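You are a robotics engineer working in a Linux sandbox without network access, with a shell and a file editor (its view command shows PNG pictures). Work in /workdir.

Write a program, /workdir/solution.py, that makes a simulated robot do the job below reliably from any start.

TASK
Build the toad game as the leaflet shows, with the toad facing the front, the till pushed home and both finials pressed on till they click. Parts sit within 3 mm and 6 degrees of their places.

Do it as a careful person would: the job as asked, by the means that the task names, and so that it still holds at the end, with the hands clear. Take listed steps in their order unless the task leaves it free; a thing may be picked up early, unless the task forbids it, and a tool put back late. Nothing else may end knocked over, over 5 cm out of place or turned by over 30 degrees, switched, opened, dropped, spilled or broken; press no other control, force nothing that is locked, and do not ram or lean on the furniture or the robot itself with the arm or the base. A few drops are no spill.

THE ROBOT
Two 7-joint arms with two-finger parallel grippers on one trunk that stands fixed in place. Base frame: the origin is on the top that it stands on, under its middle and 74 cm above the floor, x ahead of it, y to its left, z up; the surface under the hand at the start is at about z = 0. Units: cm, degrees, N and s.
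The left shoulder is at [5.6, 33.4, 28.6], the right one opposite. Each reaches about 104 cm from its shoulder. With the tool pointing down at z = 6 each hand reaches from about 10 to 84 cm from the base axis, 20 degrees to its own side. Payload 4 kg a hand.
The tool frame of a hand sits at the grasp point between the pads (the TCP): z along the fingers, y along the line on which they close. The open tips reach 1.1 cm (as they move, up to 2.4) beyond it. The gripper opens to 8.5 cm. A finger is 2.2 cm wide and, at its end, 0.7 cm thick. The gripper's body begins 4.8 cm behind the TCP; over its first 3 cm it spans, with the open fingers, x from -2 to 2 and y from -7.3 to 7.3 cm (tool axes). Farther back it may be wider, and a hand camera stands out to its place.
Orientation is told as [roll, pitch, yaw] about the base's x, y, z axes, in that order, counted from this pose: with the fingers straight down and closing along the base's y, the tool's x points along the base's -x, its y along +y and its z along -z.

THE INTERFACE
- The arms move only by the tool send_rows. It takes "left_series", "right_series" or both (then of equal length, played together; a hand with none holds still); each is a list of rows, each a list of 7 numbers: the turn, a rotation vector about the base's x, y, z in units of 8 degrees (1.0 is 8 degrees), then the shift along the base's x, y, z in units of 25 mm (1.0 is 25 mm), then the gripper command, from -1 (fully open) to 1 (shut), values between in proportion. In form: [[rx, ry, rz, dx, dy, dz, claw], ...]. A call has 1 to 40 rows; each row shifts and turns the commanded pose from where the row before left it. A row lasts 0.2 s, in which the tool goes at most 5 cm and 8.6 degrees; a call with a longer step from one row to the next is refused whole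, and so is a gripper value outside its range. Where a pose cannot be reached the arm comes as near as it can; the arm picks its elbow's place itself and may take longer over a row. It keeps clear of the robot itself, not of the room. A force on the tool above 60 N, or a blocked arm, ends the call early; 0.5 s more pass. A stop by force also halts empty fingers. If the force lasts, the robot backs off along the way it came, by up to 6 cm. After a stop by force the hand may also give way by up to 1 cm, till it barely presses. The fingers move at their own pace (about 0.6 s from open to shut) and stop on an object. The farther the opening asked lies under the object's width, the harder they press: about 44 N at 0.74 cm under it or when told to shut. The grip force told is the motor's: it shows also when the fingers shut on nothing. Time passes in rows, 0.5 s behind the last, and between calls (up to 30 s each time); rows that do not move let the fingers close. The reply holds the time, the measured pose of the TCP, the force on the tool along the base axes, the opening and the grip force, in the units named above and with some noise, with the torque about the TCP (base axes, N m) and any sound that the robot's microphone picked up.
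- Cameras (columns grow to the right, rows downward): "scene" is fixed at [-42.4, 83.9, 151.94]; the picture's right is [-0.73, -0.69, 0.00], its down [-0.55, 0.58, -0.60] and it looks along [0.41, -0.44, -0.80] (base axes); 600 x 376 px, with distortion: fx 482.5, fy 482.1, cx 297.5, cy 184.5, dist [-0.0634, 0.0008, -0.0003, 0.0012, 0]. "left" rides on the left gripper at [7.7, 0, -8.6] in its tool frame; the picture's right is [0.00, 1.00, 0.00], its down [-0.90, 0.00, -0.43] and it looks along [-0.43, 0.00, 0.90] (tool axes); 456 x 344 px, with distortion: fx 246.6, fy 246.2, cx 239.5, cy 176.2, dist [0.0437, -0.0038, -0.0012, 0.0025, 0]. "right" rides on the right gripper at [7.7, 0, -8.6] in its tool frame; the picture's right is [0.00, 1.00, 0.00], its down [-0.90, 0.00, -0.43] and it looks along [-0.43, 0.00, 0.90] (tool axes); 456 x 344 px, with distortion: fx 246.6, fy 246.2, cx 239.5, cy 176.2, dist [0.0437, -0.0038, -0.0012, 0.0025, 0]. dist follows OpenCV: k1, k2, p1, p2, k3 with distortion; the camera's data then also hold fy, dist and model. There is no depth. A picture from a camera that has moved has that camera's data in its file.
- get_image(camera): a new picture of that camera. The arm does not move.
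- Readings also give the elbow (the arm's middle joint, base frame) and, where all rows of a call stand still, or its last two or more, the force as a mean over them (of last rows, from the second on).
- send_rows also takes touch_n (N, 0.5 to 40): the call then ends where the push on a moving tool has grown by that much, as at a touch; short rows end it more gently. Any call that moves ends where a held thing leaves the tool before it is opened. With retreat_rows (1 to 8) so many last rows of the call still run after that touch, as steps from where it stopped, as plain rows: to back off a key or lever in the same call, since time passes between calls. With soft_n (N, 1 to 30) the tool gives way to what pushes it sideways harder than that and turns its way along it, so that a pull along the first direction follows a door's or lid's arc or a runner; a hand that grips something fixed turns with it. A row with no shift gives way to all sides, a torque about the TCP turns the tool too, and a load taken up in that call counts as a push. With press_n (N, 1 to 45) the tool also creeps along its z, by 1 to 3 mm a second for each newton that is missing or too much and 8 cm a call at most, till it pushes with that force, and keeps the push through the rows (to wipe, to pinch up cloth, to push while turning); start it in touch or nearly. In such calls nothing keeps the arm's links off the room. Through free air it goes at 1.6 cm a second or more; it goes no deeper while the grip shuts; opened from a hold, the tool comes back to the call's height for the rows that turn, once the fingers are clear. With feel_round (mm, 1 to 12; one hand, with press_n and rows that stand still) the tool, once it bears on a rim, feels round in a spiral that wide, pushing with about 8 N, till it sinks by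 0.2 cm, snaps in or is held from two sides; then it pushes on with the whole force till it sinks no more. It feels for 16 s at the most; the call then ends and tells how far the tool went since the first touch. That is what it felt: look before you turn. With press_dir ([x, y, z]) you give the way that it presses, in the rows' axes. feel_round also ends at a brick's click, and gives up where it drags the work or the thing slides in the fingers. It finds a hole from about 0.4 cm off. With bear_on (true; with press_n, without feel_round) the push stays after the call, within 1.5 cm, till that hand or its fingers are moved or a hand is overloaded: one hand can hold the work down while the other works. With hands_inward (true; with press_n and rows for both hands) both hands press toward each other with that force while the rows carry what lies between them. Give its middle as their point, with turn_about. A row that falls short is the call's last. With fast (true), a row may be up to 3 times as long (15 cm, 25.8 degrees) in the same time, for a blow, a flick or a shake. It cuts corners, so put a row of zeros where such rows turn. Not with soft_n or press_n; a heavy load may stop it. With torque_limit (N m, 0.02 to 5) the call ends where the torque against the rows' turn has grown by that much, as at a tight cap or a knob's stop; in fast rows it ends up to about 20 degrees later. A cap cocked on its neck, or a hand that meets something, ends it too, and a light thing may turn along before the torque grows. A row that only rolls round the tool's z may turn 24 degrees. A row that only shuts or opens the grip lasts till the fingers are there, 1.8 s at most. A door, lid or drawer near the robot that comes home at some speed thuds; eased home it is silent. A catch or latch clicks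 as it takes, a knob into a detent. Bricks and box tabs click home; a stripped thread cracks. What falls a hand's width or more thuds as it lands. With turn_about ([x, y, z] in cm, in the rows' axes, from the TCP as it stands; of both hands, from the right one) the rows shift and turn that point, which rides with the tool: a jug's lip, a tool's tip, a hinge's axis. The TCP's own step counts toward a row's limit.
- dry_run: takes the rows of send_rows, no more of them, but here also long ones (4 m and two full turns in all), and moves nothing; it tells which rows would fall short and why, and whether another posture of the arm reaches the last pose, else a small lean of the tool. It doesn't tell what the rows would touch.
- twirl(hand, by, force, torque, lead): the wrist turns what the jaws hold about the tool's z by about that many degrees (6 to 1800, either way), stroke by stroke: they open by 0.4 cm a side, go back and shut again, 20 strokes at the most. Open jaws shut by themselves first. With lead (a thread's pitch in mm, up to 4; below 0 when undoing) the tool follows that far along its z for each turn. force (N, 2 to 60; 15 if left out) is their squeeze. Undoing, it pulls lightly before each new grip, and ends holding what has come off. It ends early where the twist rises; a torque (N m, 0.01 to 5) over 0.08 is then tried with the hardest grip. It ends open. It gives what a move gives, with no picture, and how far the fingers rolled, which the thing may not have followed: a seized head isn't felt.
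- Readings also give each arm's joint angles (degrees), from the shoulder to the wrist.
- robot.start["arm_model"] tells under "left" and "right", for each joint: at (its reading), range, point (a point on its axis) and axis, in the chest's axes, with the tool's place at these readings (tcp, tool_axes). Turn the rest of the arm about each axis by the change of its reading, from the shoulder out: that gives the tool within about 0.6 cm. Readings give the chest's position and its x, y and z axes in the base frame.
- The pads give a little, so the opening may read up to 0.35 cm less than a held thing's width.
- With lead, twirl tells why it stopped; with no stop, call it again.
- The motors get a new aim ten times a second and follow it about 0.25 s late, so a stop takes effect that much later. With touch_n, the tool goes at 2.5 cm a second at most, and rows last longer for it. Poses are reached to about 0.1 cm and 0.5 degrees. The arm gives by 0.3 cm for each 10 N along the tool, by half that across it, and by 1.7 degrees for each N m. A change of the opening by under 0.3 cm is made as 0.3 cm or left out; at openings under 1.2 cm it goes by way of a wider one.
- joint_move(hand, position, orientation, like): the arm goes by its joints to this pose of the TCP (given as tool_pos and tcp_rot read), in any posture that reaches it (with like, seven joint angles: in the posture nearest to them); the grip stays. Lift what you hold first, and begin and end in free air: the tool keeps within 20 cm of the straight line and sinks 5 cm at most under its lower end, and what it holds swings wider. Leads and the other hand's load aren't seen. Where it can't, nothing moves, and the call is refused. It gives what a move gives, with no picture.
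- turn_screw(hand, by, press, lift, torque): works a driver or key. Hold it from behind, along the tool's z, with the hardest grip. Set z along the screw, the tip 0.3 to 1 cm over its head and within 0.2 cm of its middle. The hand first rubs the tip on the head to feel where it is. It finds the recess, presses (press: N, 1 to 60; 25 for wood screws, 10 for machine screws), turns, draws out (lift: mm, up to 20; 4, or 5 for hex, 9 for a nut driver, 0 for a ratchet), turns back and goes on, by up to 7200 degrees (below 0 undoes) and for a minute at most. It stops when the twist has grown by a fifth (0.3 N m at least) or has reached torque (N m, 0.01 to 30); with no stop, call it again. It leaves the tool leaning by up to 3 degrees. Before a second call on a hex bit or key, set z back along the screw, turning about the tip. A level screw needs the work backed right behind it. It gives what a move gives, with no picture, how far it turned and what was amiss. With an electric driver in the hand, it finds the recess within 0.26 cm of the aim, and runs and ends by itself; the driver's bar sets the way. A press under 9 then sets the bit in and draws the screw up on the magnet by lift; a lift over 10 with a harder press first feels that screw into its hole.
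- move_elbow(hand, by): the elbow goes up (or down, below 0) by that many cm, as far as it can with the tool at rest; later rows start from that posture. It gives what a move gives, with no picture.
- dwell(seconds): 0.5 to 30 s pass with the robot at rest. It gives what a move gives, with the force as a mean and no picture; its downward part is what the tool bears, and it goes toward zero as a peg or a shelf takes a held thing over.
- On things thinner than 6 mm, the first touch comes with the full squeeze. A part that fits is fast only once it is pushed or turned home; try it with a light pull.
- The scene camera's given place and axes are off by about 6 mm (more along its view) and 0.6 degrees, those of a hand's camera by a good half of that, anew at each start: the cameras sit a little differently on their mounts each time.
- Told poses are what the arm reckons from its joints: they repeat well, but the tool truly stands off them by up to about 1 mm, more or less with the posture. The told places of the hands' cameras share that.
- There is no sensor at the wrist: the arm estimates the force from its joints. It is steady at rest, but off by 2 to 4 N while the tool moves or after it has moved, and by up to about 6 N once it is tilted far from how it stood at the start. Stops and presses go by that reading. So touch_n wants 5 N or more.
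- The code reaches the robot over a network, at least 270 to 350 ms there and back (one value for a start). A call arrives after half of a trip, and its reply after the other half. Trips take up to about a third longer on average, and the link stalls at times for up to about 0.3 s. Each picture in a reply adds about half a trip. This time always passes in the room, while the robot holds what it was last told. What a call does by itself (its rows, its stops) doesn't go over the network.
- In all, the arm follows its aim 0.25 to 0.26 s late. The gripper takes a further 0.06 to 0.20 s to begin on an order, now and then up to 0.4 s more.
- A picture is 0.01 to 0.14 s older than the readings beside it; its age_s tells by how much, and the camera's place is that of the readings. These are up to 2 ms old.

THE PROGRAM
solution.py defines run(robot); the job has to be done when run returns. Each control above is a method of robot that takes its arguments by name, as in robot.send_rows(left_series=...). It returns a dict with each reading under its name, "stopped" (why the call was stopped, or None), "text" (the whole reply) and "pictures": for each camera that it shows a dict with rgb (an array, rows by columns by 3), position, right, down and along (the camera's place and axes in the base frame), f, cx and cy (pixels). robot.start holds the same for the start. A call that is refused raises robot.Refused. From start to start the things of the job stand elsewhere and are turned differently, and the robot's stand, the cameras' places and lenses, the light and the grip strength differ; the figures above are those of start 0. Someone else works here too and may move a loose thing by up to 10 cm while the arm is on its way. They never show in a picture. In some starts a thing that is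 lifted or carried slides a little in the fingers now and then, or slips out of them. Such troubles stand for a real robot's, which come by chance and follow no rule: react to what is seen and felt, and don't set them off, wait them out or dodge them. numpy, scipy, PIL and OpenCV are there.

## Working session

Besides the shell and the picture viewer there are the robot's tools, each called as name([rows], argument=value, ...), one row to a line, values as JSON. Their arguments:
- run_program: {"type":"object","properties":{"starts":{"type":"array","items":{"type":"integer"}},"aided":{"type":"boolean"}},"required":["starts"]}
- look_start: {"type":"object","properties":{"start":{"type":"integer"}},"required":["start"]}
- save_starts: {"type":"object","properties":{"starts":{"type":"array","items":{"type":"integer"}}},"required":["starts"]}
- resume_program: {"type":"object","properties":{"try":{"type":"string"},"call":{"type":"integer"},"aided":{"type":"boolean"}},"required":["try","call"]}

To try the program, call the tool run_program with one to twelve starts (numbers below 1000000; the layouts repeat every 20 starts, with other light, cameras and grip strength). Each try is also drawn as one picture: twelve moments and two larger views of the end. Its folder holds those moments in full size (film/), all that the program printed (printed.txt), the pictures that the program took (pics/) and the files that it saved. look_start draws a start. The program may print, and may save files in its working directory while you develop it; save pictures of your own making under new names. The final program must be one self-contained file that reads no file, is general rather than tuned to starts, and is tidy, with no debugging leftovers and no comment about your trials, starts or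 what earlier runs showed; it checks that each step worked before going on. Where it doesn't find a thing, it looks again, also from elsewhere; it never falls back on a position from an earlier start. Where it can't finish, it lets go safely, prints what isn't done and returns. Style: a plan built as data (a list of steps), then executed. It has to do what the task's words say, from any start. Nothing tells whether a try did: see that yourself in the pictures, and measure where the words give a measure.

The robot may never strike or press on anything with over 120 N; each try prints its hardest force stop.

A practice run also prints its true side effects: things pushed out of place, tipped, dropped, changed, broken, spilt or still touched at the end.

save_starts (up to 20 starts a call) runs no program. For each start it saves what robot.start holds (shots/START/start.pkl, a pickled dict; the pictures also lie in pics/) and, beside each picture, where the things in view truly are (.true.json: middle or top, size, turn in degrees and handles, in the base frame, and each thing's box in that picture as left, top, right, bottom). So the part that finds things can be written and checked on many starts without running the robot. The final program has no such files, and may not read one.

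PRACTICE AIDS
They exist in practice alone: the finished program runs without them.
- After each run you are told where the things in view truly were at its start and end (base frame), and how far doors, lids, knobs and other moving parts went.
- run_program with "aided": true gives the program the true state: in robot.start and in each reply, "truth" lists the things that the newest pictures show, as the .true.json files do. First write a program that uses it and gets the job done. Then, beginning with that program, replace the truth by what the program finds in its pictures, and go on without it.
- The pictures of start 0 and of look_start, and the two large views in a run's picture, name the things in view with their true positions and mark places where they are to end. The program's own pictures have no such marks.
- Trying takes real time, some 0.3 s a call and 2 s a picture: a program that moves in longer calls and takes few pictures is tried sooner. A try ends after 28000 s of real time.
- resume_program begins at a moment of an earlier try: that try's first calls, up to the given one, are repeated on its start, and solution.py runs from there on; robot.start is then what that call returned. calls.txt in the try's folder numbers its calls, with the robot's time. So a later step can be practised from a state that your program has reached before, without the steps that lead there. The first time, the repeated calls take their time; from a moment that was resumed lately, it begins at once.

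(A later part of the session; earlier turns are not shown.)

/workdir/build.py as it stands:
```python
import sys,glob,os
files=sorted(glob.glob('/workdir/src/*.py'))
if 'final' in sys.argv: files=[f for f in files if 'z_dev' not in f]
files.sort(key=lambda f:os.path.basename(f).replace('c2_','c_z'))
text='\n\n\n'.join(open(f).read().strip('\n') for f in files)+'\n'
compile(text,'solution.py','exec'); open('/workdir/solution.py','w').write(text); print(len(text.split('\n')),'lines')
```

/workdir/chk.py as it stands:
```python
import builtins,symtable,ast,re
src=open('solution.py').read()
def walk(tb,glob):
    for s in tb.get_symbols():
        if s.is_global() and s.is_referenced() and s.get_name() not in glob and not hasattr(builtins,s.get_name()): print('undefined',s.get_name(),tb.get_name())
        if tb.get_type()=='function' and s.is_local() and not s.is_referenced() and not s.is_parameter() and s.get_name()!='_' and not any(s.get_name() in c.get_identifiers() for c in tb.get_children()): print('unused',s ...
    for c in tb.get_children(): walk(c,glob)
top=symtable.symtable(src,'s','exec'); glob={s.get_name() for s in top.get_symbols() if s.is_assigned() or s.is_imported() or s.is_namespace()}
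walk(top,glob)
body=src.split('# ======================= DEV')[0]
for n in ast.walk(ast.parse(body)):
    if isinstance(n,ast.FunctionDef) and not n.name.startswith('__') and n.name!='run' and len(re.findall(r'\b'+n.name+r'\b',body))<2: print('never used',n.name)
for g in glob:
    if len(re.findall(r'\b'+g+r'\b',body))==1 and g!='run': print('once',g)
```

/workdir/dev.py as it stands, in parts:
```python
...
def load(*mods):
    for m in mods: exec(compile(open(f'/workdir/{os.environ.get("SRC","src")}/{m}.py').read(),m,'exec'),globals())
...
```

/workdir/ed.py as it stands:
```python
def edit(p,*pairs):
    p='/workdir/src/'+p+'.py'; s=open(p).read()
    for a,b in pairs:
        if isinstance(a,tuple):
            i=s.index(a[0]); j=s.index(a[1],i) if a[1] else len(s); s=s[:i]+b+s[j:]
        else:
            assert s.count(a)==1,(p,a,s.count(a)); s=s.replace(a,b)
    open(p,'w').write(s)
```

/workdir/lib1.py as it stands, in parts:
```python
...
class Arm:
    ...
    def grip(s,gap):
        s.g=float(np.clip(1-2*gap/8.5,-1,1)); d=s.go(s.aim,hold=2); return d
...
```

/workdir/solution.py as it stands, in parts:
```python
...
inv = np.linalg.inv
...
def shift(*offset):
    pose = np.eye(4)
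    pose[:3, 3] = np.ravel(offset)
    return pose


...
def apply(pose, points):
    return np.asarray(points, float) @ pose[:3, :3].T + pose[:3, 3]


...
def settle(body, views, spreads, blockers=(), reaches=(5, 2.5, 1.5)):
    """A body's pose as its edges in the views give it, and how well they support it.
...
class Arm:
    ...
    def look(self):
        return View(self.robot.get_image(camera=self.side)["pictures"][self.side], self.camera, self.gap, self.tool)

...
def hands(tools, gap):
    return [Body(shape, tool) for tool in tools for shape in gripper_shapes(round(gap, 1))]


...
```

View /workdir/tmp/a.png

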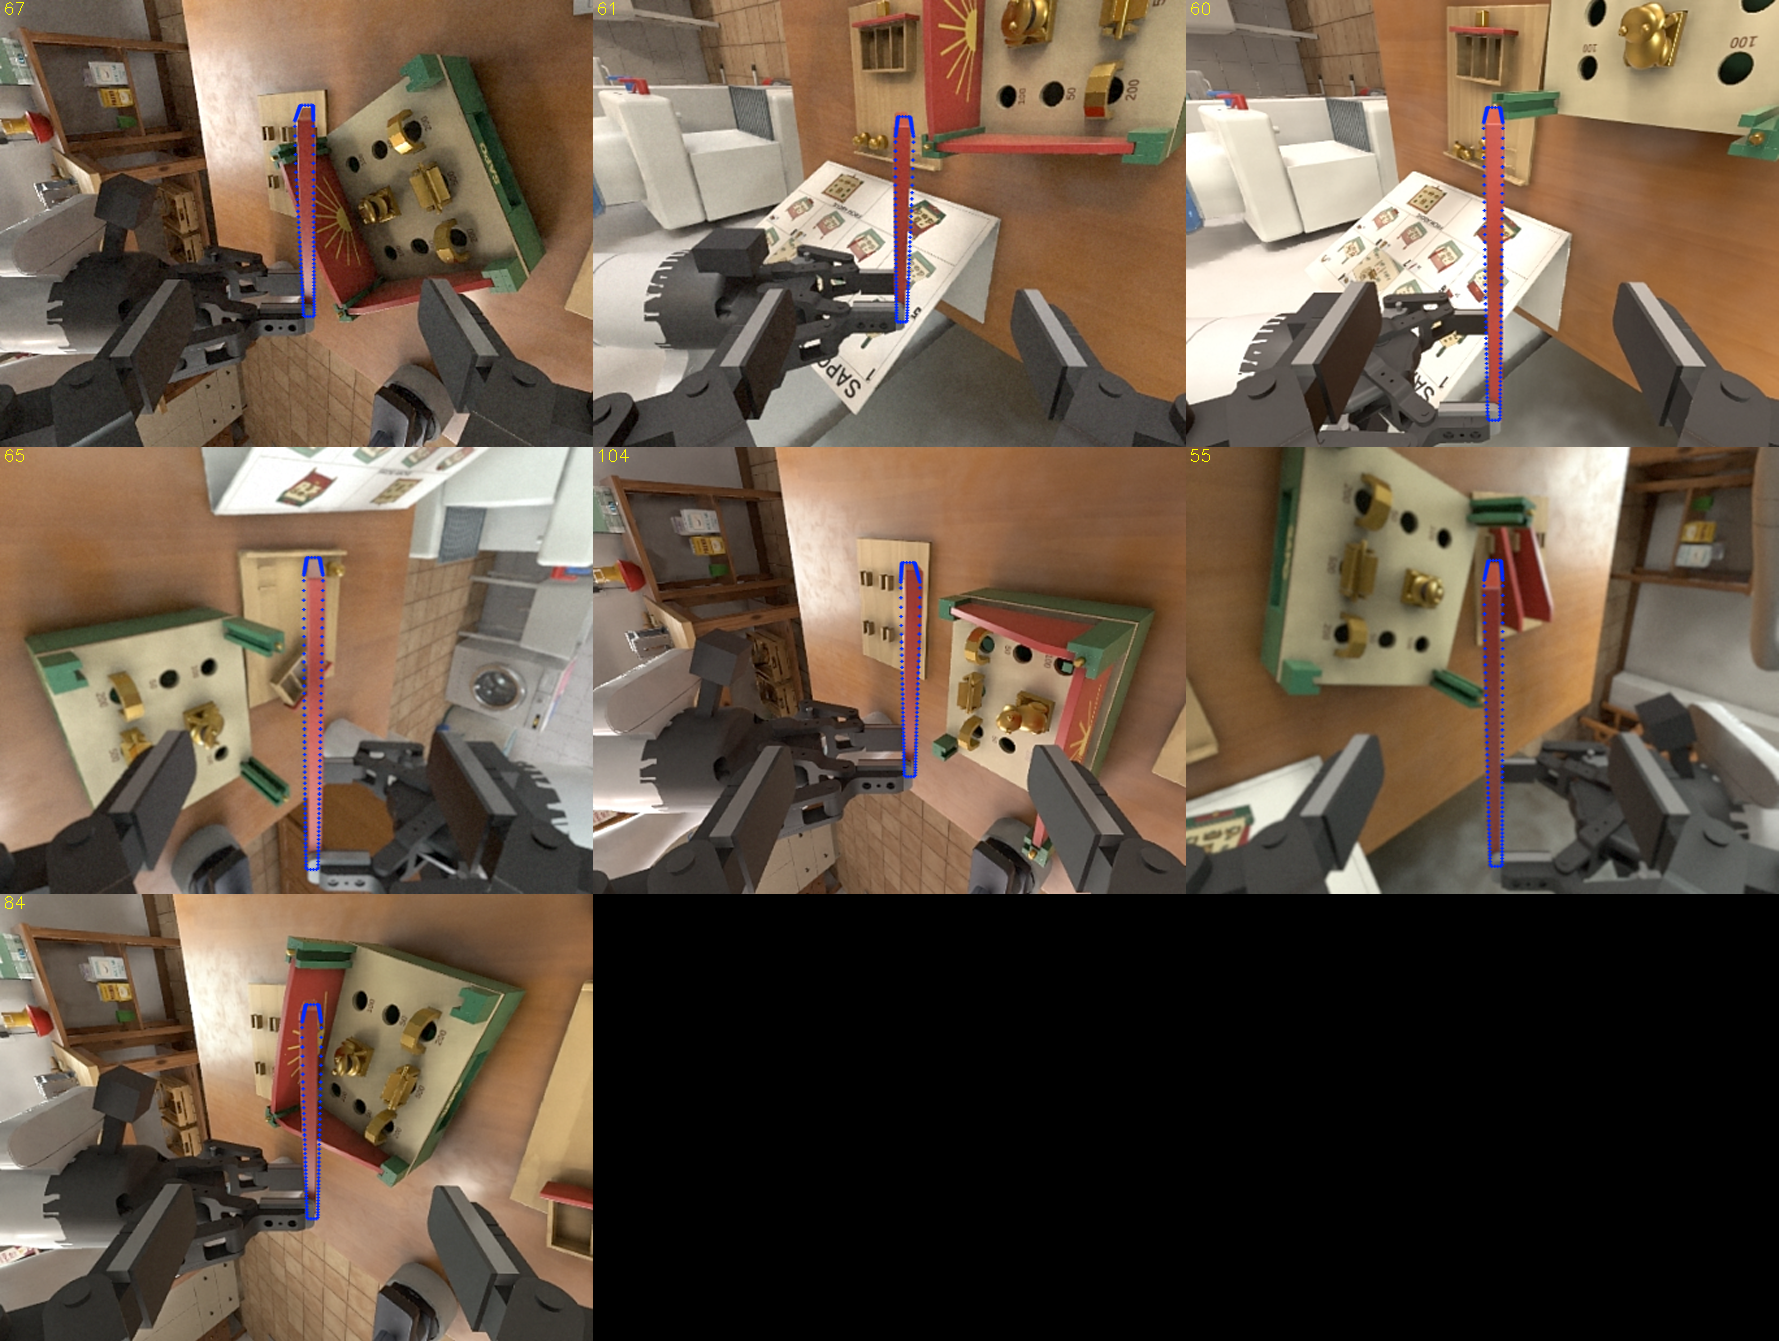

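```bash
cd /workdir && grep -n -B4 -A16 'LOOK 84 ' runs/038_start183/log.txt | cut -c1-200; echo; for r in 017_start73 017_start74 018_start72 018_start76 018_start95; do grep -h -E 'measure.*hand_over|feel<hand_over|set_fingers<hand_over' runs/$r/log.txt | cut -c1-150; done
```

```text
617-937#426 try JM right [40 -21 34]
618-943#426 JOINT_MOVE right [40 -21 34] [-42 12 -31 107 -39 77 25] [-40 12 -29 107 -39 78 25]
619-945#427 r transit<dev_transit 1 [39.50 -20.75 32.69] e [0.02 -0.00 -0.01] 0.2 F [-0 -1 4] g 8.53 q [-40 12 -29 109 -40 76 27] 
620-947#428 r hand_over<deliver 7 [39.54 -6.70 32.69] e [-0.02 -0.05 -0.01] 0.1 F [-1 -2 3] g 8.53 
621:947#429 LOOK 84 r hand_over<deliver 
622-947#429    measure side wall hand_over<deliver [-0.32 0.12 -0.07 -1.87 0.55 0.27 0.00 0.00] sup 0.51
623-949#430 r set_fingers<hand_over 1 [39.51 -6.77 32.69] e [0.02 0.04 -0.00] 0.2 F [-2 -2 3] g 4.03 
624-953#431 r feel<hand_over 17 [39.15 -1.01 26.88] e [0.07 0.09 0.11] 0.4 F [1 -2 5] g 4.03 
625-954#432 r set_fingers<hand_over 1 [39.20 -0.96 26.91] e [-0.01 -0.01 0.02] 0.6 F [1 -0 6] g 0.81 
626-956#433 l set_fingers<release 1 [31.76 2.85 26.01] e [-0.06 -0.06 0.04] 0.4 F [1 -2 -1] g 5.36 
627-957#434 l set_fingers<hand_over 1 [31.75 2.85 26.01] e [-0.02 -0.03 0.02] 0.3 F [1 -2 -1] g 5.36 
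628-959#435 l hand_over<deliver 6 [31.70 8.51 31.73] e [0.04 -0.02 -0.05] 0.3 F [3 -0 0] g 5.36 
629-960#436 l hand_over<deliver 4 [31.64 22.47 31.62] e [0.10 0.02 0.06] 0.4 F [4 -2 -1] g 5.36 
630-963#437 l transit<dev_transit 7 [33.06 49.93 35.88] e [-0.06 0.07 0.12] 0.2 F [3 -0 -1] g 5.36 q [-40 1 -8 96 0 83 32] 
631-963#437    advance ======== right wall False (1.3s)
632-963#438 LOOK 85 r deliver<advance true-est [0.28 0.10 0.33] tilt 43/45.1 yaw 1.0/-0.1
633-963#438    held side wall moved [0.03 0.00 0.17] [0.0 0.9 0.0] sup 0.66 true-est [0.57 -0.06 0.02] tilt 43/43.2 yaw 1.0/-0.6
634-967#439 r transit<dev_transit 12 [46.69 6.92 25.93] e [0.06 0.03 0.07] 0.2 F [-1 -2 2] g 0.81 q [32 40 -27 61 17 82 19] 
635-968#440 r transit<dev_transit 1 [46.79 6.90 23.94] e [-0.04 0.05 -0.02] 0.3 F [-0 -0 3] g 0.81 q [31 41 -27 63 17 79 19] 
636-968#441 LOOK 86 r sight<slide_down true-est [0.61 -0.04 0.01] tilt 2/1.3 yaw 75.0/74.6
637-968#441    measure cabinet track_cabinet<sight [0.17 0.35 0.00 0.00 0.00 -0.30 0.00 0.00] sup 0.77

721#334    measure side wall hand_over<deliver [-0.25 0.03 -0.19 -0.61 -0.77 -1.26 0.00 0.00] sup 0.42
723#335 r set_fingers<hand_over 1 [39.45 -6.78 32.67] e [0.10 0.00 0.02] 0.5 F [0 1 1] g 3.94 
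727#336 r feel<hand_over 17 [39.29 -1.19 26.82] e [0.02 0.09 0.10] 0.4 F [2 0 3] g 3.94 
728#337 r set_fingers<hand_over 1 [39.32 -1.17 26.89] e [-0.02 0.03 -0.02] 0.2 F [2 1 3] g 0.82 
731#339 l set_fingers<hand_over 1 [31.69 2.77 26.04] e [0.00 -0.00 0.00] 0.4 F [2 -2 -1] g 5.37 
672#315    measure side wall hand_over<deliver [-0.19 -0.22 -0.08 0.87 0.67 -1.19 0.00 0.00] sup 0.87
674#316 l set_fingers<hand_over 1 [36.38 6.64 32.78] e [0.01 -0.03 -0.02] 0.5 F [0 5 -3] g 4.0 
678#317 l feel<hand_over 17 [36.17 0.86 27.03] e [0.12 -0.08 -0.00] 0.6 F [2 3 0] g 4.0 
679#318 l set_fingers<hand_over 1 [36.16 0.83 27.08] e [0.07 -0.01 -0.05] 0.5 F [2 2 0] g 0.81 
682#320 r set_fingers<hand_over 1 [44.35 -2.83 26.09] e [-0.03 -0.02 0.01] 0.4 F [2 1 0] g 5.32 
653#304    measure back wall hand_over<deliver [-0.00 0.14 0.05 -0.23 0.55 -0.35 0.00 0.00] sup 0.99
655#305 l set_fingers<hand_over 1 [34.21 6.72 32.30] e [-0.03 -0.09 0.01] 0.4 F [-2 -1 1] g 4.05 
659#306 l feel<hand_over 16 [34.18 1.09 26.68] e [-0.03 -0.07 0.08] 0.6 F [0 -1 -1] g 4.05 
660#307 l set_fingers<hand_over 1 [34.17 1.12 26.66] e [-0.00 -0.06 0.06] 0.5 F [0 -1 -1] g 0.8 
662#309 r set_fingers<hand_over 1 [46.20 -0.86 26.62] e [0.01 -0.02 0.01] 0.3 F [-1 0 1] g 8.53 
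705#301    measure back wall hand_over<deliver [0.11 -0.32 -0.24 1.45 -2.60 2.95 0.00 0.00] sup 0.80
707#302 l set_fingers<hand_over 1 [41.79 6.45 32.40] e [0.00 -0.01 0.02] 0.2 F [2 -1 -3] g 3.95 
711#303 l feel<hand_over 17 [41.75 0.70 26.82] e [0.06 -0.07 -0.07] 0.3 F [2 0 -2] g 3.95 
712#304 l set_fingers<hand_over 1 [41.79 0.68 26.83] e [-0.01 -0.02 -0.05] 0.3 F [2 0 -1] g 0.8 
714#306 r set_fingers<hand_over 1 [29.73 -0.86 26.64] e [-0.02 -0.01 -0.02] 0.4 F [1 -0 -3] g 8.51 
1093#491    measure side wall hand_over<deliver [-0.03 0.15 -0.23 -0.74 1.40 -0.31 0.00 0.00] sup 0.94
1095#492 r set_fingers<hand_over 1 [39.75 -6.55 32.64] e [-0.03 -0.03 0.02] 0.3 F [1 2 -0] g 3.95 
1099#493 r feel<hand_over 17 [39.55 -0.79 26.69] e [0.08 -0.01 0.06] 0.2 F [1 2 -2] g 3.95 
1101#494 r set_fingers<hand_over 1 [39.57 -0.80 26.73] e [0.02 0.01 -0.01] 0.3 F [1 2 -1] g 0.8 
1103#496 l set_fingers<hand_over 1 [31.68 2.86 26.00] e [0.01 -0.01 0.03] 0.4 F [1 2 0] g 5.28 
594#253    measure back wall hand_over<deliver [0.26 0.02 -0.23 -0.64 0.77 0.84 0.00 0.00] sup 0.94
596#254 r set_fingers<hand_over 1 [34.27 -6.41 32.38] e [-0.03 0.00 0.06] 0.4 F [-1 2 -1] g 3.96 
601#255 r feel<hand_over 17 [34.59 -0.78 26.61] e [-0.07 -0.09 -0.05] 0.2 F [-0 2 1] g 3.96 
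602#256 r set_fingers<hand_over 1 [34.60 -0.81 26.61] e [-0.05 -0.01 -0.02] 0.1 F [-1 2 1] g 0.8 
604#258 l set_fingers<hand_over 1 [46.36 0.87 26.59] e [-0.01 0.00 0.01] 0.2 F [0 -1 -1] g 8.52 
```

```bash
cd /workdir && python - <<'E'
from ed import edit
edit('o_build',
("""        arm.part, arm.grip = part, grip._replace(tool=grip.tool @ shift(apply(inv(tool), closed[:3, 3]) * (1, 0, 1)))
""","""        arm.part, arm.grip = part, as_closed(grip, tool, closed)
"""),
("""        seen, _ = settle(part, [taker.look()], (0.3, 0.3, 0.3, 3, 3, 3), hands([giver.tool], giver.gap))
        tool = seen @ target.grip.tool
""","""        seen, found = settle(part, [taker.look()], (0.3, 0.3, 0.3, 3, 3, 3), hands([giver.tool], giver.gap))
        tool = (seen if found.support > 0.65 else part.pose) @ target.grip.tool
"""),
("""            taker.part, taker.grip = part, target.grip
""","""            taker.part, taker.grip = part, as_closed(target.grip, tool, taker.tool)
"""),
("""class Builder(Workshop):
""","""def as_closed(grip, meant, closed):
    \"\"\"A grip as it turns out where the fingers close a little off the pose that was meant.\"\"\"
    return grip._replace(tool=grip.tool @ shift(apply(inv(meant), closed[:3, 3]) * (1, 0, 1)))


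class Builder(Workshop):
"""))
edit('z_dev',("DROP_TEST, NEAR_TEST, WALL_TEST = [], True, False","DROP_TEST, NEAR_TEST, WALL_TEST = [], True, True"))
E
python build.py final && python chk.py | grep -v unused; awk 'length>120{print FILENAME": "FNR": "length}' solution.py; python build.py
```

```text
2402 lines
2573 lines
```

run_program(starts=[221,223,226,228,231,234,236,239], aided=true)

```text
start 221: the program ran to its end; ended at 1407 s after 698 calls; force stops 0; side effects: none; picture: runs/040_start221/film.png
truly, at the start (base frame, cm): toad game cabinet middle [37.2, 11.1, 7.9], turned 4.0 degrees; back wall middle [34.0, 39.5, 5.0], turned 0.0 degrees; side wall middle [34.0, 34.0, 4.6], turned 0.0 degrees; side wall middle [34.0, 28.5, 4.6], turned 0.0 degrees; brass toad middle [36.6, -10.9, 3.5], turned -86.0 degrees; brass mill middle [43.0, -10.5, 1.9], turned -86.0 degrees; brass bridge middle [37.7, -18.1, 2.7], turned 4.0 degrees; brass bridge middle [38.1, -23.3, 2.7], turned 4.0 degrees; score till middle [29.0, -17.5, 2.3], turned -86.0 degrees; brass finial middle [44.1, -18.9, 2.4], turned -86.0 degrees; brass finial middle [44.4, -23.4, 2.4], turned -86.0 degrees; toad game leaflet middle [60.9, -22.7, 13.3], turned -90.0 degrees; brass parts board middle [35.5, -17.0, 1.0], turned -86.0 degrees; wall board rack middle [34.0, 34.0, 1.1], turned -90.0 degrees
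truly, at the end (base frame, cm): toad game cabinet middle [37.0, 11.4, 7.9], turned 5.0 degrees; back wall middle [36.3, 19.2, 11.2], turned 5.0 degrees; side wall middle [27.1, 10.5, 10.8], turned 95.0 degrees; side wall middle [46.8, 12.3, 10.8], turned 95.0 degrees; brass toad middle [36.8, 13.7, 9.1], turned 5.0 degrees; brass mill middle [37.3, 6.8, 8.8], turned -175.0 degrees; brass bridge middle [31.5, 6.7, 8.3], turned 5.0 degrees; brass bridge middle [43.3, 7.7, 8.3], turned 5.0 degrees; score till middle [37.7, 4.1, 2.9], turned 5.0 degrees; brass finial middle [26.4, 18.3, 16.6], turned -177.0 degrees; brass finial middle [46.2, 20.1, 16.6], turned 80.0 degrees; wall board rack middle [34.0, 33.9, 1.1], turned -90.0 degrees
303 right bridge: the bridge slipped out of the fingers
402 back wall: the left hand didn't get where it was sent
467 back wall: the back wall won't enter its grooves
524 back wall: the left hand didn't get where it was sent
567 back wall: the back wall sticks in its grooves
573 back wall: the back wall slipped out of the fingers
758 left wall: dev drop
1130 right finial: the finial slipped out of the fingers
1243 right finial: a part isn't where it was seen
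1406 The toad game is built.

start 223: the program ran to its end; ended at 975 s after 475 calls; force stops 0; side effects: none; picture: runs/040_start223/film.png
truly, at the start (base frame, cm): toad game cabinet middle [37.0, 8.6, 7.9], turned -15.0 degrees; back wall middle [34.0, 39.5, 5.0], turned 0.0 degrees; side wall middle [34.0, 34.0, 4.6], turned 0.0 degrees; side wall middle [34.0, 28.5, 4.6], turned 0.0 degrees; brass toad middle [36.1, -11.0, 3.5], turned -90.0 degrees; brass mill middle [42.5, -11.0, 1.9], turned -90.0 degrees; brass bridge middle [36.7, -18.2, 2.7], turned 0.0 degrees; brass bridge middle [35.2, -25.5, 2.7], turned -11.0 degrees; score till middle [25.9, -15.6, 2.3], turned 102.0 degrees; brass finial middle [41.8, -18.1, 1.9], turned -98.0 degrees; brass finial middle [43.0, -24.0, 2.4], turned -90.0 degrees; toad game leaflet middle [59.9, -27.3, 13.3], turned -90.0 degrees; brass parts board middle [34.5, -17.0, 1.0], turned -90.0 degrees; wall board rack middle [34.0, 34.0, 1.1], turned -90.0 degrees
truly, at the end (base frame, cm): toad game cabinet middle [37.0, 8.6, 7.9], turned -16.0 degrees; back wall middle [39.1, 16.3, 11.2], turned -16.0 degrees; side wall middle [27.4, 11.4, 10.8], turned 74.0 degrees; side wall middle [46.5, 6.1, 10.8], turned 74.0 degrees; brass toad middle [37.6, 11.0, 9.1], turned -16.0 degrees; brass mill middle [35.7, 4.2, 8.8], turned 164.0 degrees; brass bridge middle [30.0, 6.2, 8.3], turned 165.0 degrees; brass bridge middle [41.6, 3.0, 8.3], turned -16.0 degrees; score till middle [35.0, 1.6, 2.9], turned -16.0 degrees; brass finial middle [48.6, 13.6, 16.6], turned 146.0 degrees; brass finial middle [29.5, 18.9, 16.6], turned 165.0 degrees; wall board rack middle [34.0, 34.0, 1.1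], turned -90.0 degrees; toad game leaflet middle [59.9, -27.3, 13.3], turned -90.0 degrees
424 left wall: dev drop
974 The toad game is built.

start 226: the program ran to its end; ended at 1161 s after 548 calls; force stops 0; side effects: none; picture: runs/040_start226/film.png
truly, at the start (base frame, cm): toad game cabinet middle [32.1, 9.0, 7.9], turned 178.0 degrees; back wall middle [34.0, 34.5, 5.0], turned 0.0 degrees; side wall middle [34.0, 29.0, 4.6], turned 0.0 degrees; side wall middle [34.0, 23.5, 4.6], turned 0.0 degrees; brass toad middle [37.7, -16.8, 3.5], turned -95.0 degrees; brass mill middle [44.1, -17.4, 1.9], turned -95.0 degrees; brass bridge middle [37.7, -24.0, 2.7], turned -5.0 degrees; brass bridge middle [36.9, -27.0, 2.7], turned -175.0 degrees; score till middle [29.1, -22.0, 2.3], turned -95.0 degrees; brass finial middle [43.8, -25.9, 2.4], turned -95.0 degrees; brass finial middle [43.4, -30.4, 2.4], turned -95.0 degrees; toad game leaflet middle [61.3, -24.8, 13.3], turned -91.0 degrees; brass parts board middle [35.6, -22.6, 1.0], turned -95.0 degrees; wall board rack middle [34.0, 29.0, 1.1], turned -90.0 degrees
truly, at the end (base frame, cm): toad game cabinet middle [31.9, 5.9, 7.9], turned 177.0 degrees; back wall middle [31.5, -2.0, 11.2], turned -3.0 degrees; side wall middle [41.7, 5.5, 10.8], turned -93.0 degrees; side wall middle [22.1, 6.4, 10.8], turned -93.0 degrees; brass toad middle [31.8, 3.5, 9.1], turned 177.0 degrees; brass mill middle [32.1, 10.5, 8.8], turned 177.0 degrees; brass bridge middle [38.0, 9.8, 8.3], turned 177.0 degrees; brass bridge middle [26.2, 10.4, 8.3], turned 177.0 degrees; score till middle [32.3, 13.2, 2.9], turned 177.0 degrees; brass finial middle [21.6, -1.5, 16.6], turned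 -54.0 degrees; brass finial middle [41.4, -2.5, 16.6], turned -163.0 degrees; wall board rack middle [34.0, 29.0, 1.1], turned -90.0 degrees; brass parts board middle [35.6, -22.6, 1.0], turned -95.0 degrees
386 left wall: dev drop
779 left finial: the finial slipped out of the fingers
1161 The toad game is built.

start 228: the program ran to its end; ended at 574 s after 248 calls; force stops 0; side effects: none; picture: runs/040_start228/film.png
truly, at the start (base frame, cm): toad game cabinet middle [31.3, 6.6, 7.9], turned -93.0 degrees; back wall middle [34.0, 34.5, 5.0], turned 0.0 degrees; side wall middle [34.0, 29.0, 4.6], turned 0.0 degrees; side wall middle [34.0, 23.5, 4.6], turned 0.0 degrees; brass toad middle [35.4, -16.8, 3.5], turned -91.0 degrees; brass mill middle [41.8, -17.0, 1.9], turned -91.0 degrees; brass bridge middle [35.9, -24.1, 2.7], turned -1.0 degrees; brass bridge middle [35.8, -29.3, 2.7], turned -1.0 degrees; score till middle [27.2, -22.7, 2.3], turned -91.0 degrees; brass finial middle [42.2, -25.5, 2.4], turned -91.0 degrees; brass finial middle [42.1, -30.0, 2.4], turned -91.0 degrees; wall board rack middle [34.0, 29.0, 1.1], turned -90.0 degrees; brass parts board middle [33.7, -22.8, 1.0], turned -91.0 degrees; toad game leaflet middle [60.2, -30.5, 13.3], turned -95.0 degrees
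truly, at the end (base frame, cm): toad game cabinet middle [31.3, 6.6, 7.9], turned -93.0 degrees; back wall middle [34.0, 34.5, 5.0], turned 0.0 degrees; side wall middle [34.0, 29.0, 4.6], turned 0.0 degrees; side wall middle [34.0, 23.5, 4.6], turned 0.0 degrees; brass toad middle [35.4, -16.8, 3.5], turned -91.0 degrees; brass mill middle [41.8, -17.0, 1.9], turned -91.0 degrees; brass bridge middle [35.9, -24.1, 2.7], turned -1.0 degrees; brass bridge middle [35.8, -29.3, 2.7], turned -1.0 degrees; score till middle [27.2, -22.7, 2.3], turned -91.0 degrees; brass finial middle [42.2, -25.5, 2.4], turned -91.0 degrees; brass finial middle [42.1, -30.0, 2.4], turned -91.0 degrees; wall board rack middle [34.0, 29.0, 1.1], turned -90.0 degrees; brass parts board middle [33.7, -22.8, 1.0], turned -91.0 degrees; toad game leaflet middle [60.2, -30.5, 13.3], turned -95.0 degrees
58 toad: the cabinet can't be found
108 toad: the left hand didn't get where it was sent
158 toad: the left hand didn't get where it was sent
208 toad: the left hand didn't get where it was sent
257 toad: the left hand didn't get where it was sent
304 toad: the left hand didn't get where it was sent
352 toad: the left hand didn't get where it was sent
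400 toad: the left hand didn't get where it was sent
451 toad: the left hand didn't get where it was sent
501 toad: the left hand didn't get where it was sent
539 toad: the left hand didn't get where it was sent
541 toad: the right hand didn't get where it was sent
543 toad: the right hand didn't get where it was sent
545 toad: the right hand didn't get where it was sent
547 toad: the right hand didn't get where it was sent
549 toad: the right hand didn't get where it was sent
551 toad: the right hand didn't get where it was sent
553 toad: the right hand didn't get where it was sent
555 toad: the right hand didn't get where it was sent
557 toad: the right hand didn't get where it was sent
559 toad: the right hand didn't get where it was sent
561 toad: the right hand didn't get where it was sent
563 toad: the right hand didn't get where it was sent
565 toad: the right hand didn't get where it was sent
574 Giving up: no progress with the toad. Not done: toad, mill, left bridge, right bridge, back wall, left wall, right wall, left finial, right finial, till.

start 231: the program ran to its end; ended at 1115 s after 547 calls; force stops 0; side effects: none; picture: runs/040_start231/film.png
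truly, at the start (base frame, cm): toad game cabinet middle [36.5, -0.8, 7.9], turned 95.0 degrees; back wall middle [34.0, 29.5, 5.0], turned 0.0 degrees; side wall middle [34.0, 24.0, 4.6], turned 0.0 degrees; side wall middle [34.0, 18.5, 4.6], turned 0.0 degrees; brass toad middle [37.4, -20.7, 3.5], turned -91.0 degrees; brass mill middle [43.8, -20.7, 1.9], turned -91.0 degrees; brass bridge middle [37.9, -27.9, 2.7], turned -1.0 degrees; brass bridge middle [37.8, -33.1, 2.7], turned -1.0 degrees; score till middle [29.2, -26.6, 2.3], turned -91.0 degrees; brass finial middle [44.2, -29.3, 2.4], turned -91.0 degrees; brass finial middle [44.1, -33.8, 2.4], turned -91.0 degrees; brass parts board middle [35.7, -26.7, 1.0], turned -91.0 degrees; toad game leaflet middle [61.1, -26.3, 13.3], turned -90.0 degrees; wall board rack middle [34.0, 24.0, 1.1], turned -90.0 degrees
truly, at the end (base frame, cm): toad game cabinet middle [35.9, -0.9, 7.9], turned 95.0 degrees; back wall middle [28.1, -1.5, 11.2], turned 95.0 degrees; side wall middle [36.9, -10.7, 10.8], turned -175.0 degrees; side wall middle [35.1, 9.0, 10.8], turned -175.0 degrees; brass toad middle [33.6, -1.0, 9.1], turned 95.0 degrees; brass bridge middle [40.7, -6.4, 8.3], turned -85.0 degrees; brass finial middle [28.9, -11.4, 16.6], turned -92.0 degrees; brass parts board middle [35.7, -26.6, 1.0], turned -90.0 degrees; wall board rack middle [34.0, 24.1, 1.1], turned -90.0 degrees
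433 left wall: dev drop
583 right wall: a part isn't where it was seen
881 right finial: the finial slipped out of the fingers
1114 The toad game is built.

start 234: the program ran to its end; ended at 1198 s after 574 calls; force stops 0; side effects: none; picture: runs/040_start234/film.png
truly, at the start (base frame, cm): toad game cabinet middle [30.7, -1.0, 7.9], turned -167.0 degrees; back wall middle [29.0, 29.5, 5.0], turned 0.0 degrees; side wall middle [29.0, 24.0, 4.6], turned 0.0 degrees; side wall middle [29.0, 18.5, 4.6], turned 0.0 degrees; brass toad middle [31.9, -21.1, 3.5], turned -88.0 degrees; brass mill middle [38.3, -20.9, 1.9], turned -88.0 degrees; brass bridge middle [32.7, -28.3, 2.7], turned 2.0 degrees; brass bridge middle [32.9, -33.5, 2.7], turned 2.0 degrees; score till middle [24.0, -27.3, 2.3], turned -88.0 degrees; brass finial middle [39.1, -29.4, 2.4], turned -88.0 degrees; brass finial middle [39.2, -33.9, 2.4], turned -88.0 degrees; toad game leaflet middle [55.6, -27.2, 13.3], turned -91.0 degrees; brass parts board middle [30.5, -27.1, 1.0], turned -88.0 degrees; wall board rack middle [29.0, 24.0, 1.1], turned -90.0 degrees
truly, at the end (base frame, cm): toad game cabinet middle [30.7, -1.1, 7.9], turned -167.0 degrees; back wall middle [32.6, -8.7, 11.2], turned 13.0 degrees; side wall middle [40.4, 1.2, 10.8], turned -77.0 degrees; side wall middle [21.2, -3.4, 10.8], turned -77.0 degrees; brass toad middle [31.3, -3.4, 9.1], turned -167.0 degrees; brass mill middle [29.7, 3.4, 8.8], turned 14.0 degrees; brass bridge middle [35.5, 4.4, 8.3], turned -167.0 degrees; brass bridge middle [23.9, 1.6, 8.3], turned -166.0 degrees; score till middle [29.0, 6.0, 2.9], turned -167.0 degrees; brass finial middle [42.2, -6.4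, 16.6], turned -24.0 degrees; brass finial middle [22.9, -11.0, 16.6], turned -34.0 degrees; toad game leaflet middle [55.6, -27.2, 13.3], turned -91.0 degrees; brass parts board middle [30.5, -27.1, 1.0], turned -88.0 degrees; wall board rack middle [29.0, 23.9, 1.1], turned -90.0 degrees
421 left wall: dev drop
749 right wall: it doesn't sit at the height of its seat
1074 till: the fingers didn't get hold of the till
1197 The toad game is built.

start 236: the program ran to its end; ended at 1062 s after 520 calls; force stops 0; side effects: none; picture: runs/040_start236/film.png
truly, at the start (base frame, cm): toad game cabinet middle [28.8, 2.0, 7.9], turned 180.0 degrees; back wall middle [34.0, 34.5, 5.0], turned 0.0 degrees; side wall middle [34.0, 29.0, 4.6], turned 0.0 degrees; side wall middle [34.0, 23.5, 4.6], turned 0.0 degrees; brass toad middle [36.1, -15.8, 3.5], turned -92.0 degrees; brass mill middle [42.5, -16.0, 1.9], turned -92.0 degrees; brass bridge middle [37.6, -21.1, 2.7], turned -109.0 degrees; brass bridge middle [36.2, -28.2, 2.7], turned -2.0 degrees; score till middle [25.6, -21.7, 2.3], turned -58.0 degrees; brass finial middle [42.6, -24.5, 2.4], turned -92.0 degrees; brass finial middle [42.4, -29.0, 2.4], turned -92.0 degrees; toad game leaflet middle [60.5, -29.9, 13.3], turned -88.0 degrees; brass parts board middle [34.2, -21.7, 1.0], turned -92.0 degrees; wall board rack middle [34.0, 29.0, 1.1], turned -90.0 degrees
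truly, at the end (base frame, cm): toad game cabinet middle [28.8, 1.9, 7.9], turned -180.0 degrees; back wall middle [28.9, -5.9, 11.2], turned 0.0 degrees; side wall middle [38.7, 1.9, 10.8], turned -90.0 degrees; side wall middle [18.9, 1.9, 10.8], turned -90.0 degrees; brass toad middle [28.8, -0.4, 9.1], turned -180.0 degrees; brass mill middle [28.7, 6.5, 8.8], turned 179.0 degrees; brass bridge middle [34.8, 6.1, 8.3], turned 180.0 degrees; brass bridge middle [22.9, 6.2, 8.3], turned -180.0 degrees; brass finial middle [38.7, -6.0, 16.6], turned -59.0 degrees; wall board rack middle [34.0, 29.1, 1.1], turned -90.0 degrees; toad game leaflet middle [60.5, -29.9, 13.3], turned -88.0 degrees
409 left wall: dev drop
1062 The toad game is built.

start 239: the program ran to its end; ended at 920 s after 470 calls; force stops 0; side effects: none; picture: runs/040_start239/film.png
truly, at the start (base frame, cm): toad game cabinet middle [25.5, -5.5, 7.9], turned -116.0 degrees; back wall middle [34.0, 24.5, 5.0], turned 0.0 degrees; side wall middle [34.0, 19.0, 4.6], turned 0.0 degrees; side wall middle [34.0, 13.5, 4.6], turned 0.0 degrees; brass toad middle [37.0, -26.2, 3.5], turned -92.0 degrees; brass mill middle [43.4, -26.5, 1.9], turned -92.0 degrees; brass bridge middle [37.3, -33.4, 2.7], turned -2.0 degrees; brass bridge middle [37.4, -36.8, 2.7], turned -7.0 degrees; score till middle [28.7, -31.9, 2.3], turned -92.0 degrees; brass finial middle [42.8, -32.9, 1.9], turned -84.0 degrees; brass finial middle [43.0, -50.0, 1.1], turned -60.0 degrees; brass parts board middle [35.2, -32.1, 1.0], turned -92.0 degrees; toad game leaflet middle [60.0, -31.6, 13.3], turned -90.0 degrees
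truly, at the end (base frame, cm): toad game cabinet middle [25.6, -5.5, 7.9], turned -116.0 degrees; back wall middle [32.6, -9.0, 11.2], turned 64.0 degrees; side wall middle [21.2, -14.5, 10.8], turned -26.0 degrees; side wall middle [30.0, 3.4, 10.8], turned -26.0 degrees; brass toad middle [27.8, -6.6, 9.1], turned -116.0 degrees; brass mill middle [21.5, -3.5, 8.8], turned -115.0 degrees; brass bridge middle [24.5, 1.7, 8.3], turned 64.0 degrees; brass bridge middle [19.2, -9.0, 8.3], turned 64.0 degrees; score till middle [19.0, -2.4, 2.9], turned -116.0 degrees; brass finial middle [28.3, -17.9, 16.6], turned 27.0 degrees; brass finial middle [37.0, -0.1, 16.6], turned -145.0 degrees; brass parts board middle [35.2, -32.1, 1.0], turned -92.0 degrees; toad game leaflet middle [60.0, -31.6, 13.3], turned -90.0 degrees
920 The toad game is built.
```

```bash
cd /workdir; cut -c1-230 runs/040_start228/log.txt | sed -n 1,75p
```

```text
1#1 r transit<dev_transit 3 [33.95 -21.98 42.00] e [0.05 -0.02 0.00] 0.2 F [2 -1 0] g 8.52 q [120 -23 68 89 21 99 130] 
1#2 LOOK 1 r view<survey 
4#3 l transit<dev_transit 6 [33.99 28.09 42.04] e [0.01 -0.09 -0.04] 0.2 F [-1 -2 -1] g 8.52 q [-8 -4 -16 89 -1 95 172] 
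4#4 LOOK 2 l view<survey 
4#4    find_furnishing cabinet 0 
4#5 try JM right [33 -50 36]
20#5 JOINT_MOVE right [33 -50 36] [-61 2 -29 95 1 83 -149] [-58 2 -27 95 1 83 -148]
21#6 r transit<dev_transit 1 [32.99 -49.97 35.92] e [0.01 -0.03 0.08] 0.4 F [1 -1 0] g 8.52 q [-58 2 -27 95 1 83 -148] 
29#7 l transit<dev_transit 37 [32.13 5.07 37.91] e [-0.13 -0.07 0.09] 0.5 F [-1 0 -0] g 8.52 q [26 11 -26 82 5 88 -142] 
29#8 LOOK 3 l view<find_cabinet 
33#9 l transit<dev_transit 13 [32.12 5.11 37.92] e [-0.12 -0.11 0.08] 0.2 F [-1 1 -1] g 8.52 q [15 13 -41 82 8 88 -55] 
33#10 LOOK 4 l view<find_cabinet 
33#10    find_furnishing cabinet 0 
37#11 l transit<dev_transit 13 [32.06 5.06 37.94] e [-0.06 -0.06 0.06] 0.3 F [0 -1 -0] g 8.52 q [26 11 -26 82 5 88 -142] 
37#12 LOOK 5 l view<find_cabinet 
41#13 l transit<dev_transit 13 [32.13 5.09 37.93] e [-0.13 -0.09 0.07] 0.2 F [-1 0 -1] g 8.52 q [15 13 -40 82 8 88 -55] 
41#14 LOOK 6 l view<find_cabinet 
41#14    find_furnishing cabinet 0 
46#15 l transit<dev_transit 13 [32.04 -11.95 37.92] e [-0.04 -0.05 0.08] 0.3 F [-1 0 0] g 8.52 q [50 31 -22 53 11 98 -157] 
46#16 LOOK 7 l view<find_cabinet 
50#17 l transit<dev_transit 13 [32.05 -11.94 37.93] e [-0.05 -0.06 0.07] 0.1 F [-0 1 0] g 8.52 q [41 35 -42 53 23 99 -74] 
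50#18 LOOK 8 l view<find_cabinet 
50#18    find_furnishing cabinet 0 
54#19 l transit<dev_transit 13 [31.94 24.11 37.99] e [0.06 -0.11 0.01] 0.3 F [-0 -3 -0] g 8.52 q [1 -5 -16 98 -1 87 -107] 
54#20 LOOK 9 l view<find_cabinet 
58#21 l transit<dev_transit 13 [31.97 24.08 37.96] e [0.03 -0.08 0.04] 0.3 F [1 -2 0] g 8.52 q [7 -5 -10 98 -1 87 -17] 
58#22 LOOK 10 l view<find_cabinet 
58#22    find_furnishing cabinet 0 
58#22 SAY toad: the cabinet can't be found
62#23 r transit<dev_transit 7 [34.05 -22.02 41.96] e [-0.05 0.02 0.04] 0.3 F [-1 -2 0] g 8.52 q [-82 -17 -75 86 -17 99 -175] 
62#24 try JM right [34 -22 42]
65#24 JOINT_MOVE right [34 -22 42] [-95 -35 -61 86 -32 109 -152] [-96 -35 -61 86 -32 110 -152]
66#25 r transit<dev_transit 1 [34.00 -22.02 42.01] e [0.00 0.02 -0.01] 0.3 F [1 -1 -0] g 8.52 q [-96 -35 -60 86 -32 110 -152] 
66#26 LOOK 11 r view<survey 
73#27 l transit<dev_transit 25 [34.01 28.00 41.95] e [-0.01 0.00 0.05] 0.2 F [-1 -1 -0] g 8.52 q [-73 -10 -67 88 -9 96 -175] 
73#28 try JM left [34 28 42]
75#28 JOINT_MOVE left [34 28 42] [-104 -35 -57 88 -31 109 -140] [-104 -35 -58 88 -30 109 -140]
76#29 l transit<dev_transit 1 [34.02 28.01 41.93] e [-0.02 -0.01 0.07] 0.3 F [-0 -1 -0] g 8.52 q [-104 -35 -58 88 -30 109 -139] 
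76#30 LOOK 12 l view<survey 
76#30    find_furnishing cabinet 0 
81#31 l transit<dev_transit 13 [31.99 4.94 38.05] e [0.01 0.06 -0.05] 0.2 F [-1 1 0] g 8.52 q [-82 -31 -87 81 -32 99 -100] 
81#32 LOOK 13 l view<find_cabinet 
84#33 l transit<dev_transit 13 [32.06 5.02 38.06] e [-0.06 -0.02 -0.06] 0.4 F [-1 -0 0] g 8.52 q [-88 -18 -112 81 -17 92 -26] 
84#34 LOOK 14 l view<find_cabinet 
84#34    find_furnishing cabinet 0 
89#35 l transit<dev_transit 13 [32.01 4.98 38.01] e [-0.01 0.02 -0.01] 0.3 F [-0 -1 0] g 8.52 q [-82 -31 -87 81 -31 99 -101] 
89#36 LOOK 15 l view<find_cabinet 
93#37 l transit<dev_transit 13 [31.97 4.99 38.02] e [0.03 0.01 -0.02] 0.3 F [0 -0 -1] g 8.52 q [-88 -18 -113 81 -17 92 -26] 
93#38 LOOK 16 l view<find_cabinet 
93#38    find_furnishing cabinet 0 
98#39 l transit<dev_transit 13 [31.87 -10.76 38.04] e [0.13 -1.24 -0.04] 7.2 F [-4 2 -1] g 8.52 q [-101 -32 -134 56 -23 99 -124]  left hand out of reach, approached as far as the arm can: row 13 (row 13: the arm would meet the oth
98#40 try JM left [32 -12 38]
98#41 try JM left [34 -2 38]
106#41 JOINT_MOVE left [34 -2 38] [33 22 -29 69 11 92 -150] [32 22 -30 68 11 92 -150]
107#42 l unwind<transit 3 [32.60 -10.51 37.95] e [-0.60 -1.49 0.05] 1.7 F [3 18 -2] g 8.52 q [43 30 -29 57 13 95 -158]  left hand out of reach, approached as far as the arm can: row 3 (row 3: the arm would meet the other arm; shor
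108#43 l transit<dev_transit 1 [32.57 -10.52 37.96] e [-0.57 -1.48 0.04] 2.0 F [2 18 -2] g 8.52 q [43 29 -29 58 13 94 -158]  left hand out of reach, approached as far as the arm can: row 1 (row 1: the arm would meet the other arm;
108#43 SAY toad: the left hand didn't get where it was sent
109#44 r transit<dev_transit 1 [33.97 -22.67 42.11] e [0.03 0.67 -0.11] 1.5 F [-2 -17 2] g 8.28 q [-96 -34 -60 87 -32 109 -151] 
111#45 r transit<dev_transit 1 [34.09 -22.32 42.13] e [-0.09 0.32 -0.13] 0.6 F [-3 -25 3] g 8.2 q [-89 -27 -66 86 -26 104 -161] 
111#46 LOOK 17 r view<survey 
116#47 l transit<dev_transit 13 [33.63 27.40 42.02] e [0.37 0.60 -0.02] 1.8 F [-1 -0 0] g 8.52 q [103 18 120 90 -16 100 -163] 
116#48 try JM left [34 28 42]
127#48 JOINT_MOVE left [34 28 42] [-104 -35 -57 88 -31 109 -140] [-104 -35 -58 88 -31 109 -139]
128#49 l transit<dev_transit 1 [34.02 28.00 42.01] e [-0.02 0.00 -0.01] 0.2 F [-1 -1 0] g 8.52 q [-104 -34 -58 88 -31 109 -139] 
128#50 LOOK 18 l view<survey 
128#50    find_furnishing cabinet 0 
132#51 l transit<dev_transit 13 [32.07 4.99 37.95] e [-0.07 0.01 0.05] 0.4 F [-1 1 2] g 8.52 q [-81 -31 -87 81 -31 99 -101] 
132#52 LOOK 19 l view<find_cabinet 
136#53 l transit<dev_transit 13 [32.05 5.02 37.92] e [-0.05 -0.02 0.08] 0.2 F [-1 -2 0] g 8.52 q [-88 -18 -112 82 -17 91 -26] 
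136#54 LOOK 20 l view<find_cabinet 
136#54    find_furnishing cabinet 0 
140#55 l transit<dev_transit 13 [32.08 5.00 37.94] e [-0.08 0.00 0.06] 0.4 F [-0 -1 1] g 8.52 q [-81 -31 -87 82 -31 98 -101] 
140#56 LOOK 21 l view<find_cabinet 
144#57 l transit<dev_transit 13 [32.07 5.02 37.93] e [-0.07 -0.02 0.07] 0.3 F [0 0 -1] g 8.52 q [-88 -18 -113 82 -17 91 -26] 
144#58 LOOK 22 l view<find_cabinet 
```

```bash
cd /workdir && cat > t117.py <<'E'
import sys,pickle,cv2,numpy as np
run=sys.argv[1]; ims=[]
for n in sys.argv[2:]:
    d=pickle.load(open(f'runs/{run}/v{int(n):03d}.pkl','rb')); im=np.ascontiguousarray(d['picture']['rgb'][...,::-1]); cv2.putText(im,f"{n} {d['side']}",(3,14),0,.55,(0,255,255),1); ims.append(im)
while len(ims)%4: ims.append(ims[0]*0)
cv2.imwrite('tmp/a.png',np.vstack([np.hstack(ims[i:i+4]) for i in range(0,len(ims),4)]))
E
python t117.py 040_start228 1 2 3 4 5 6 7 8
```

```text
(no output)
```

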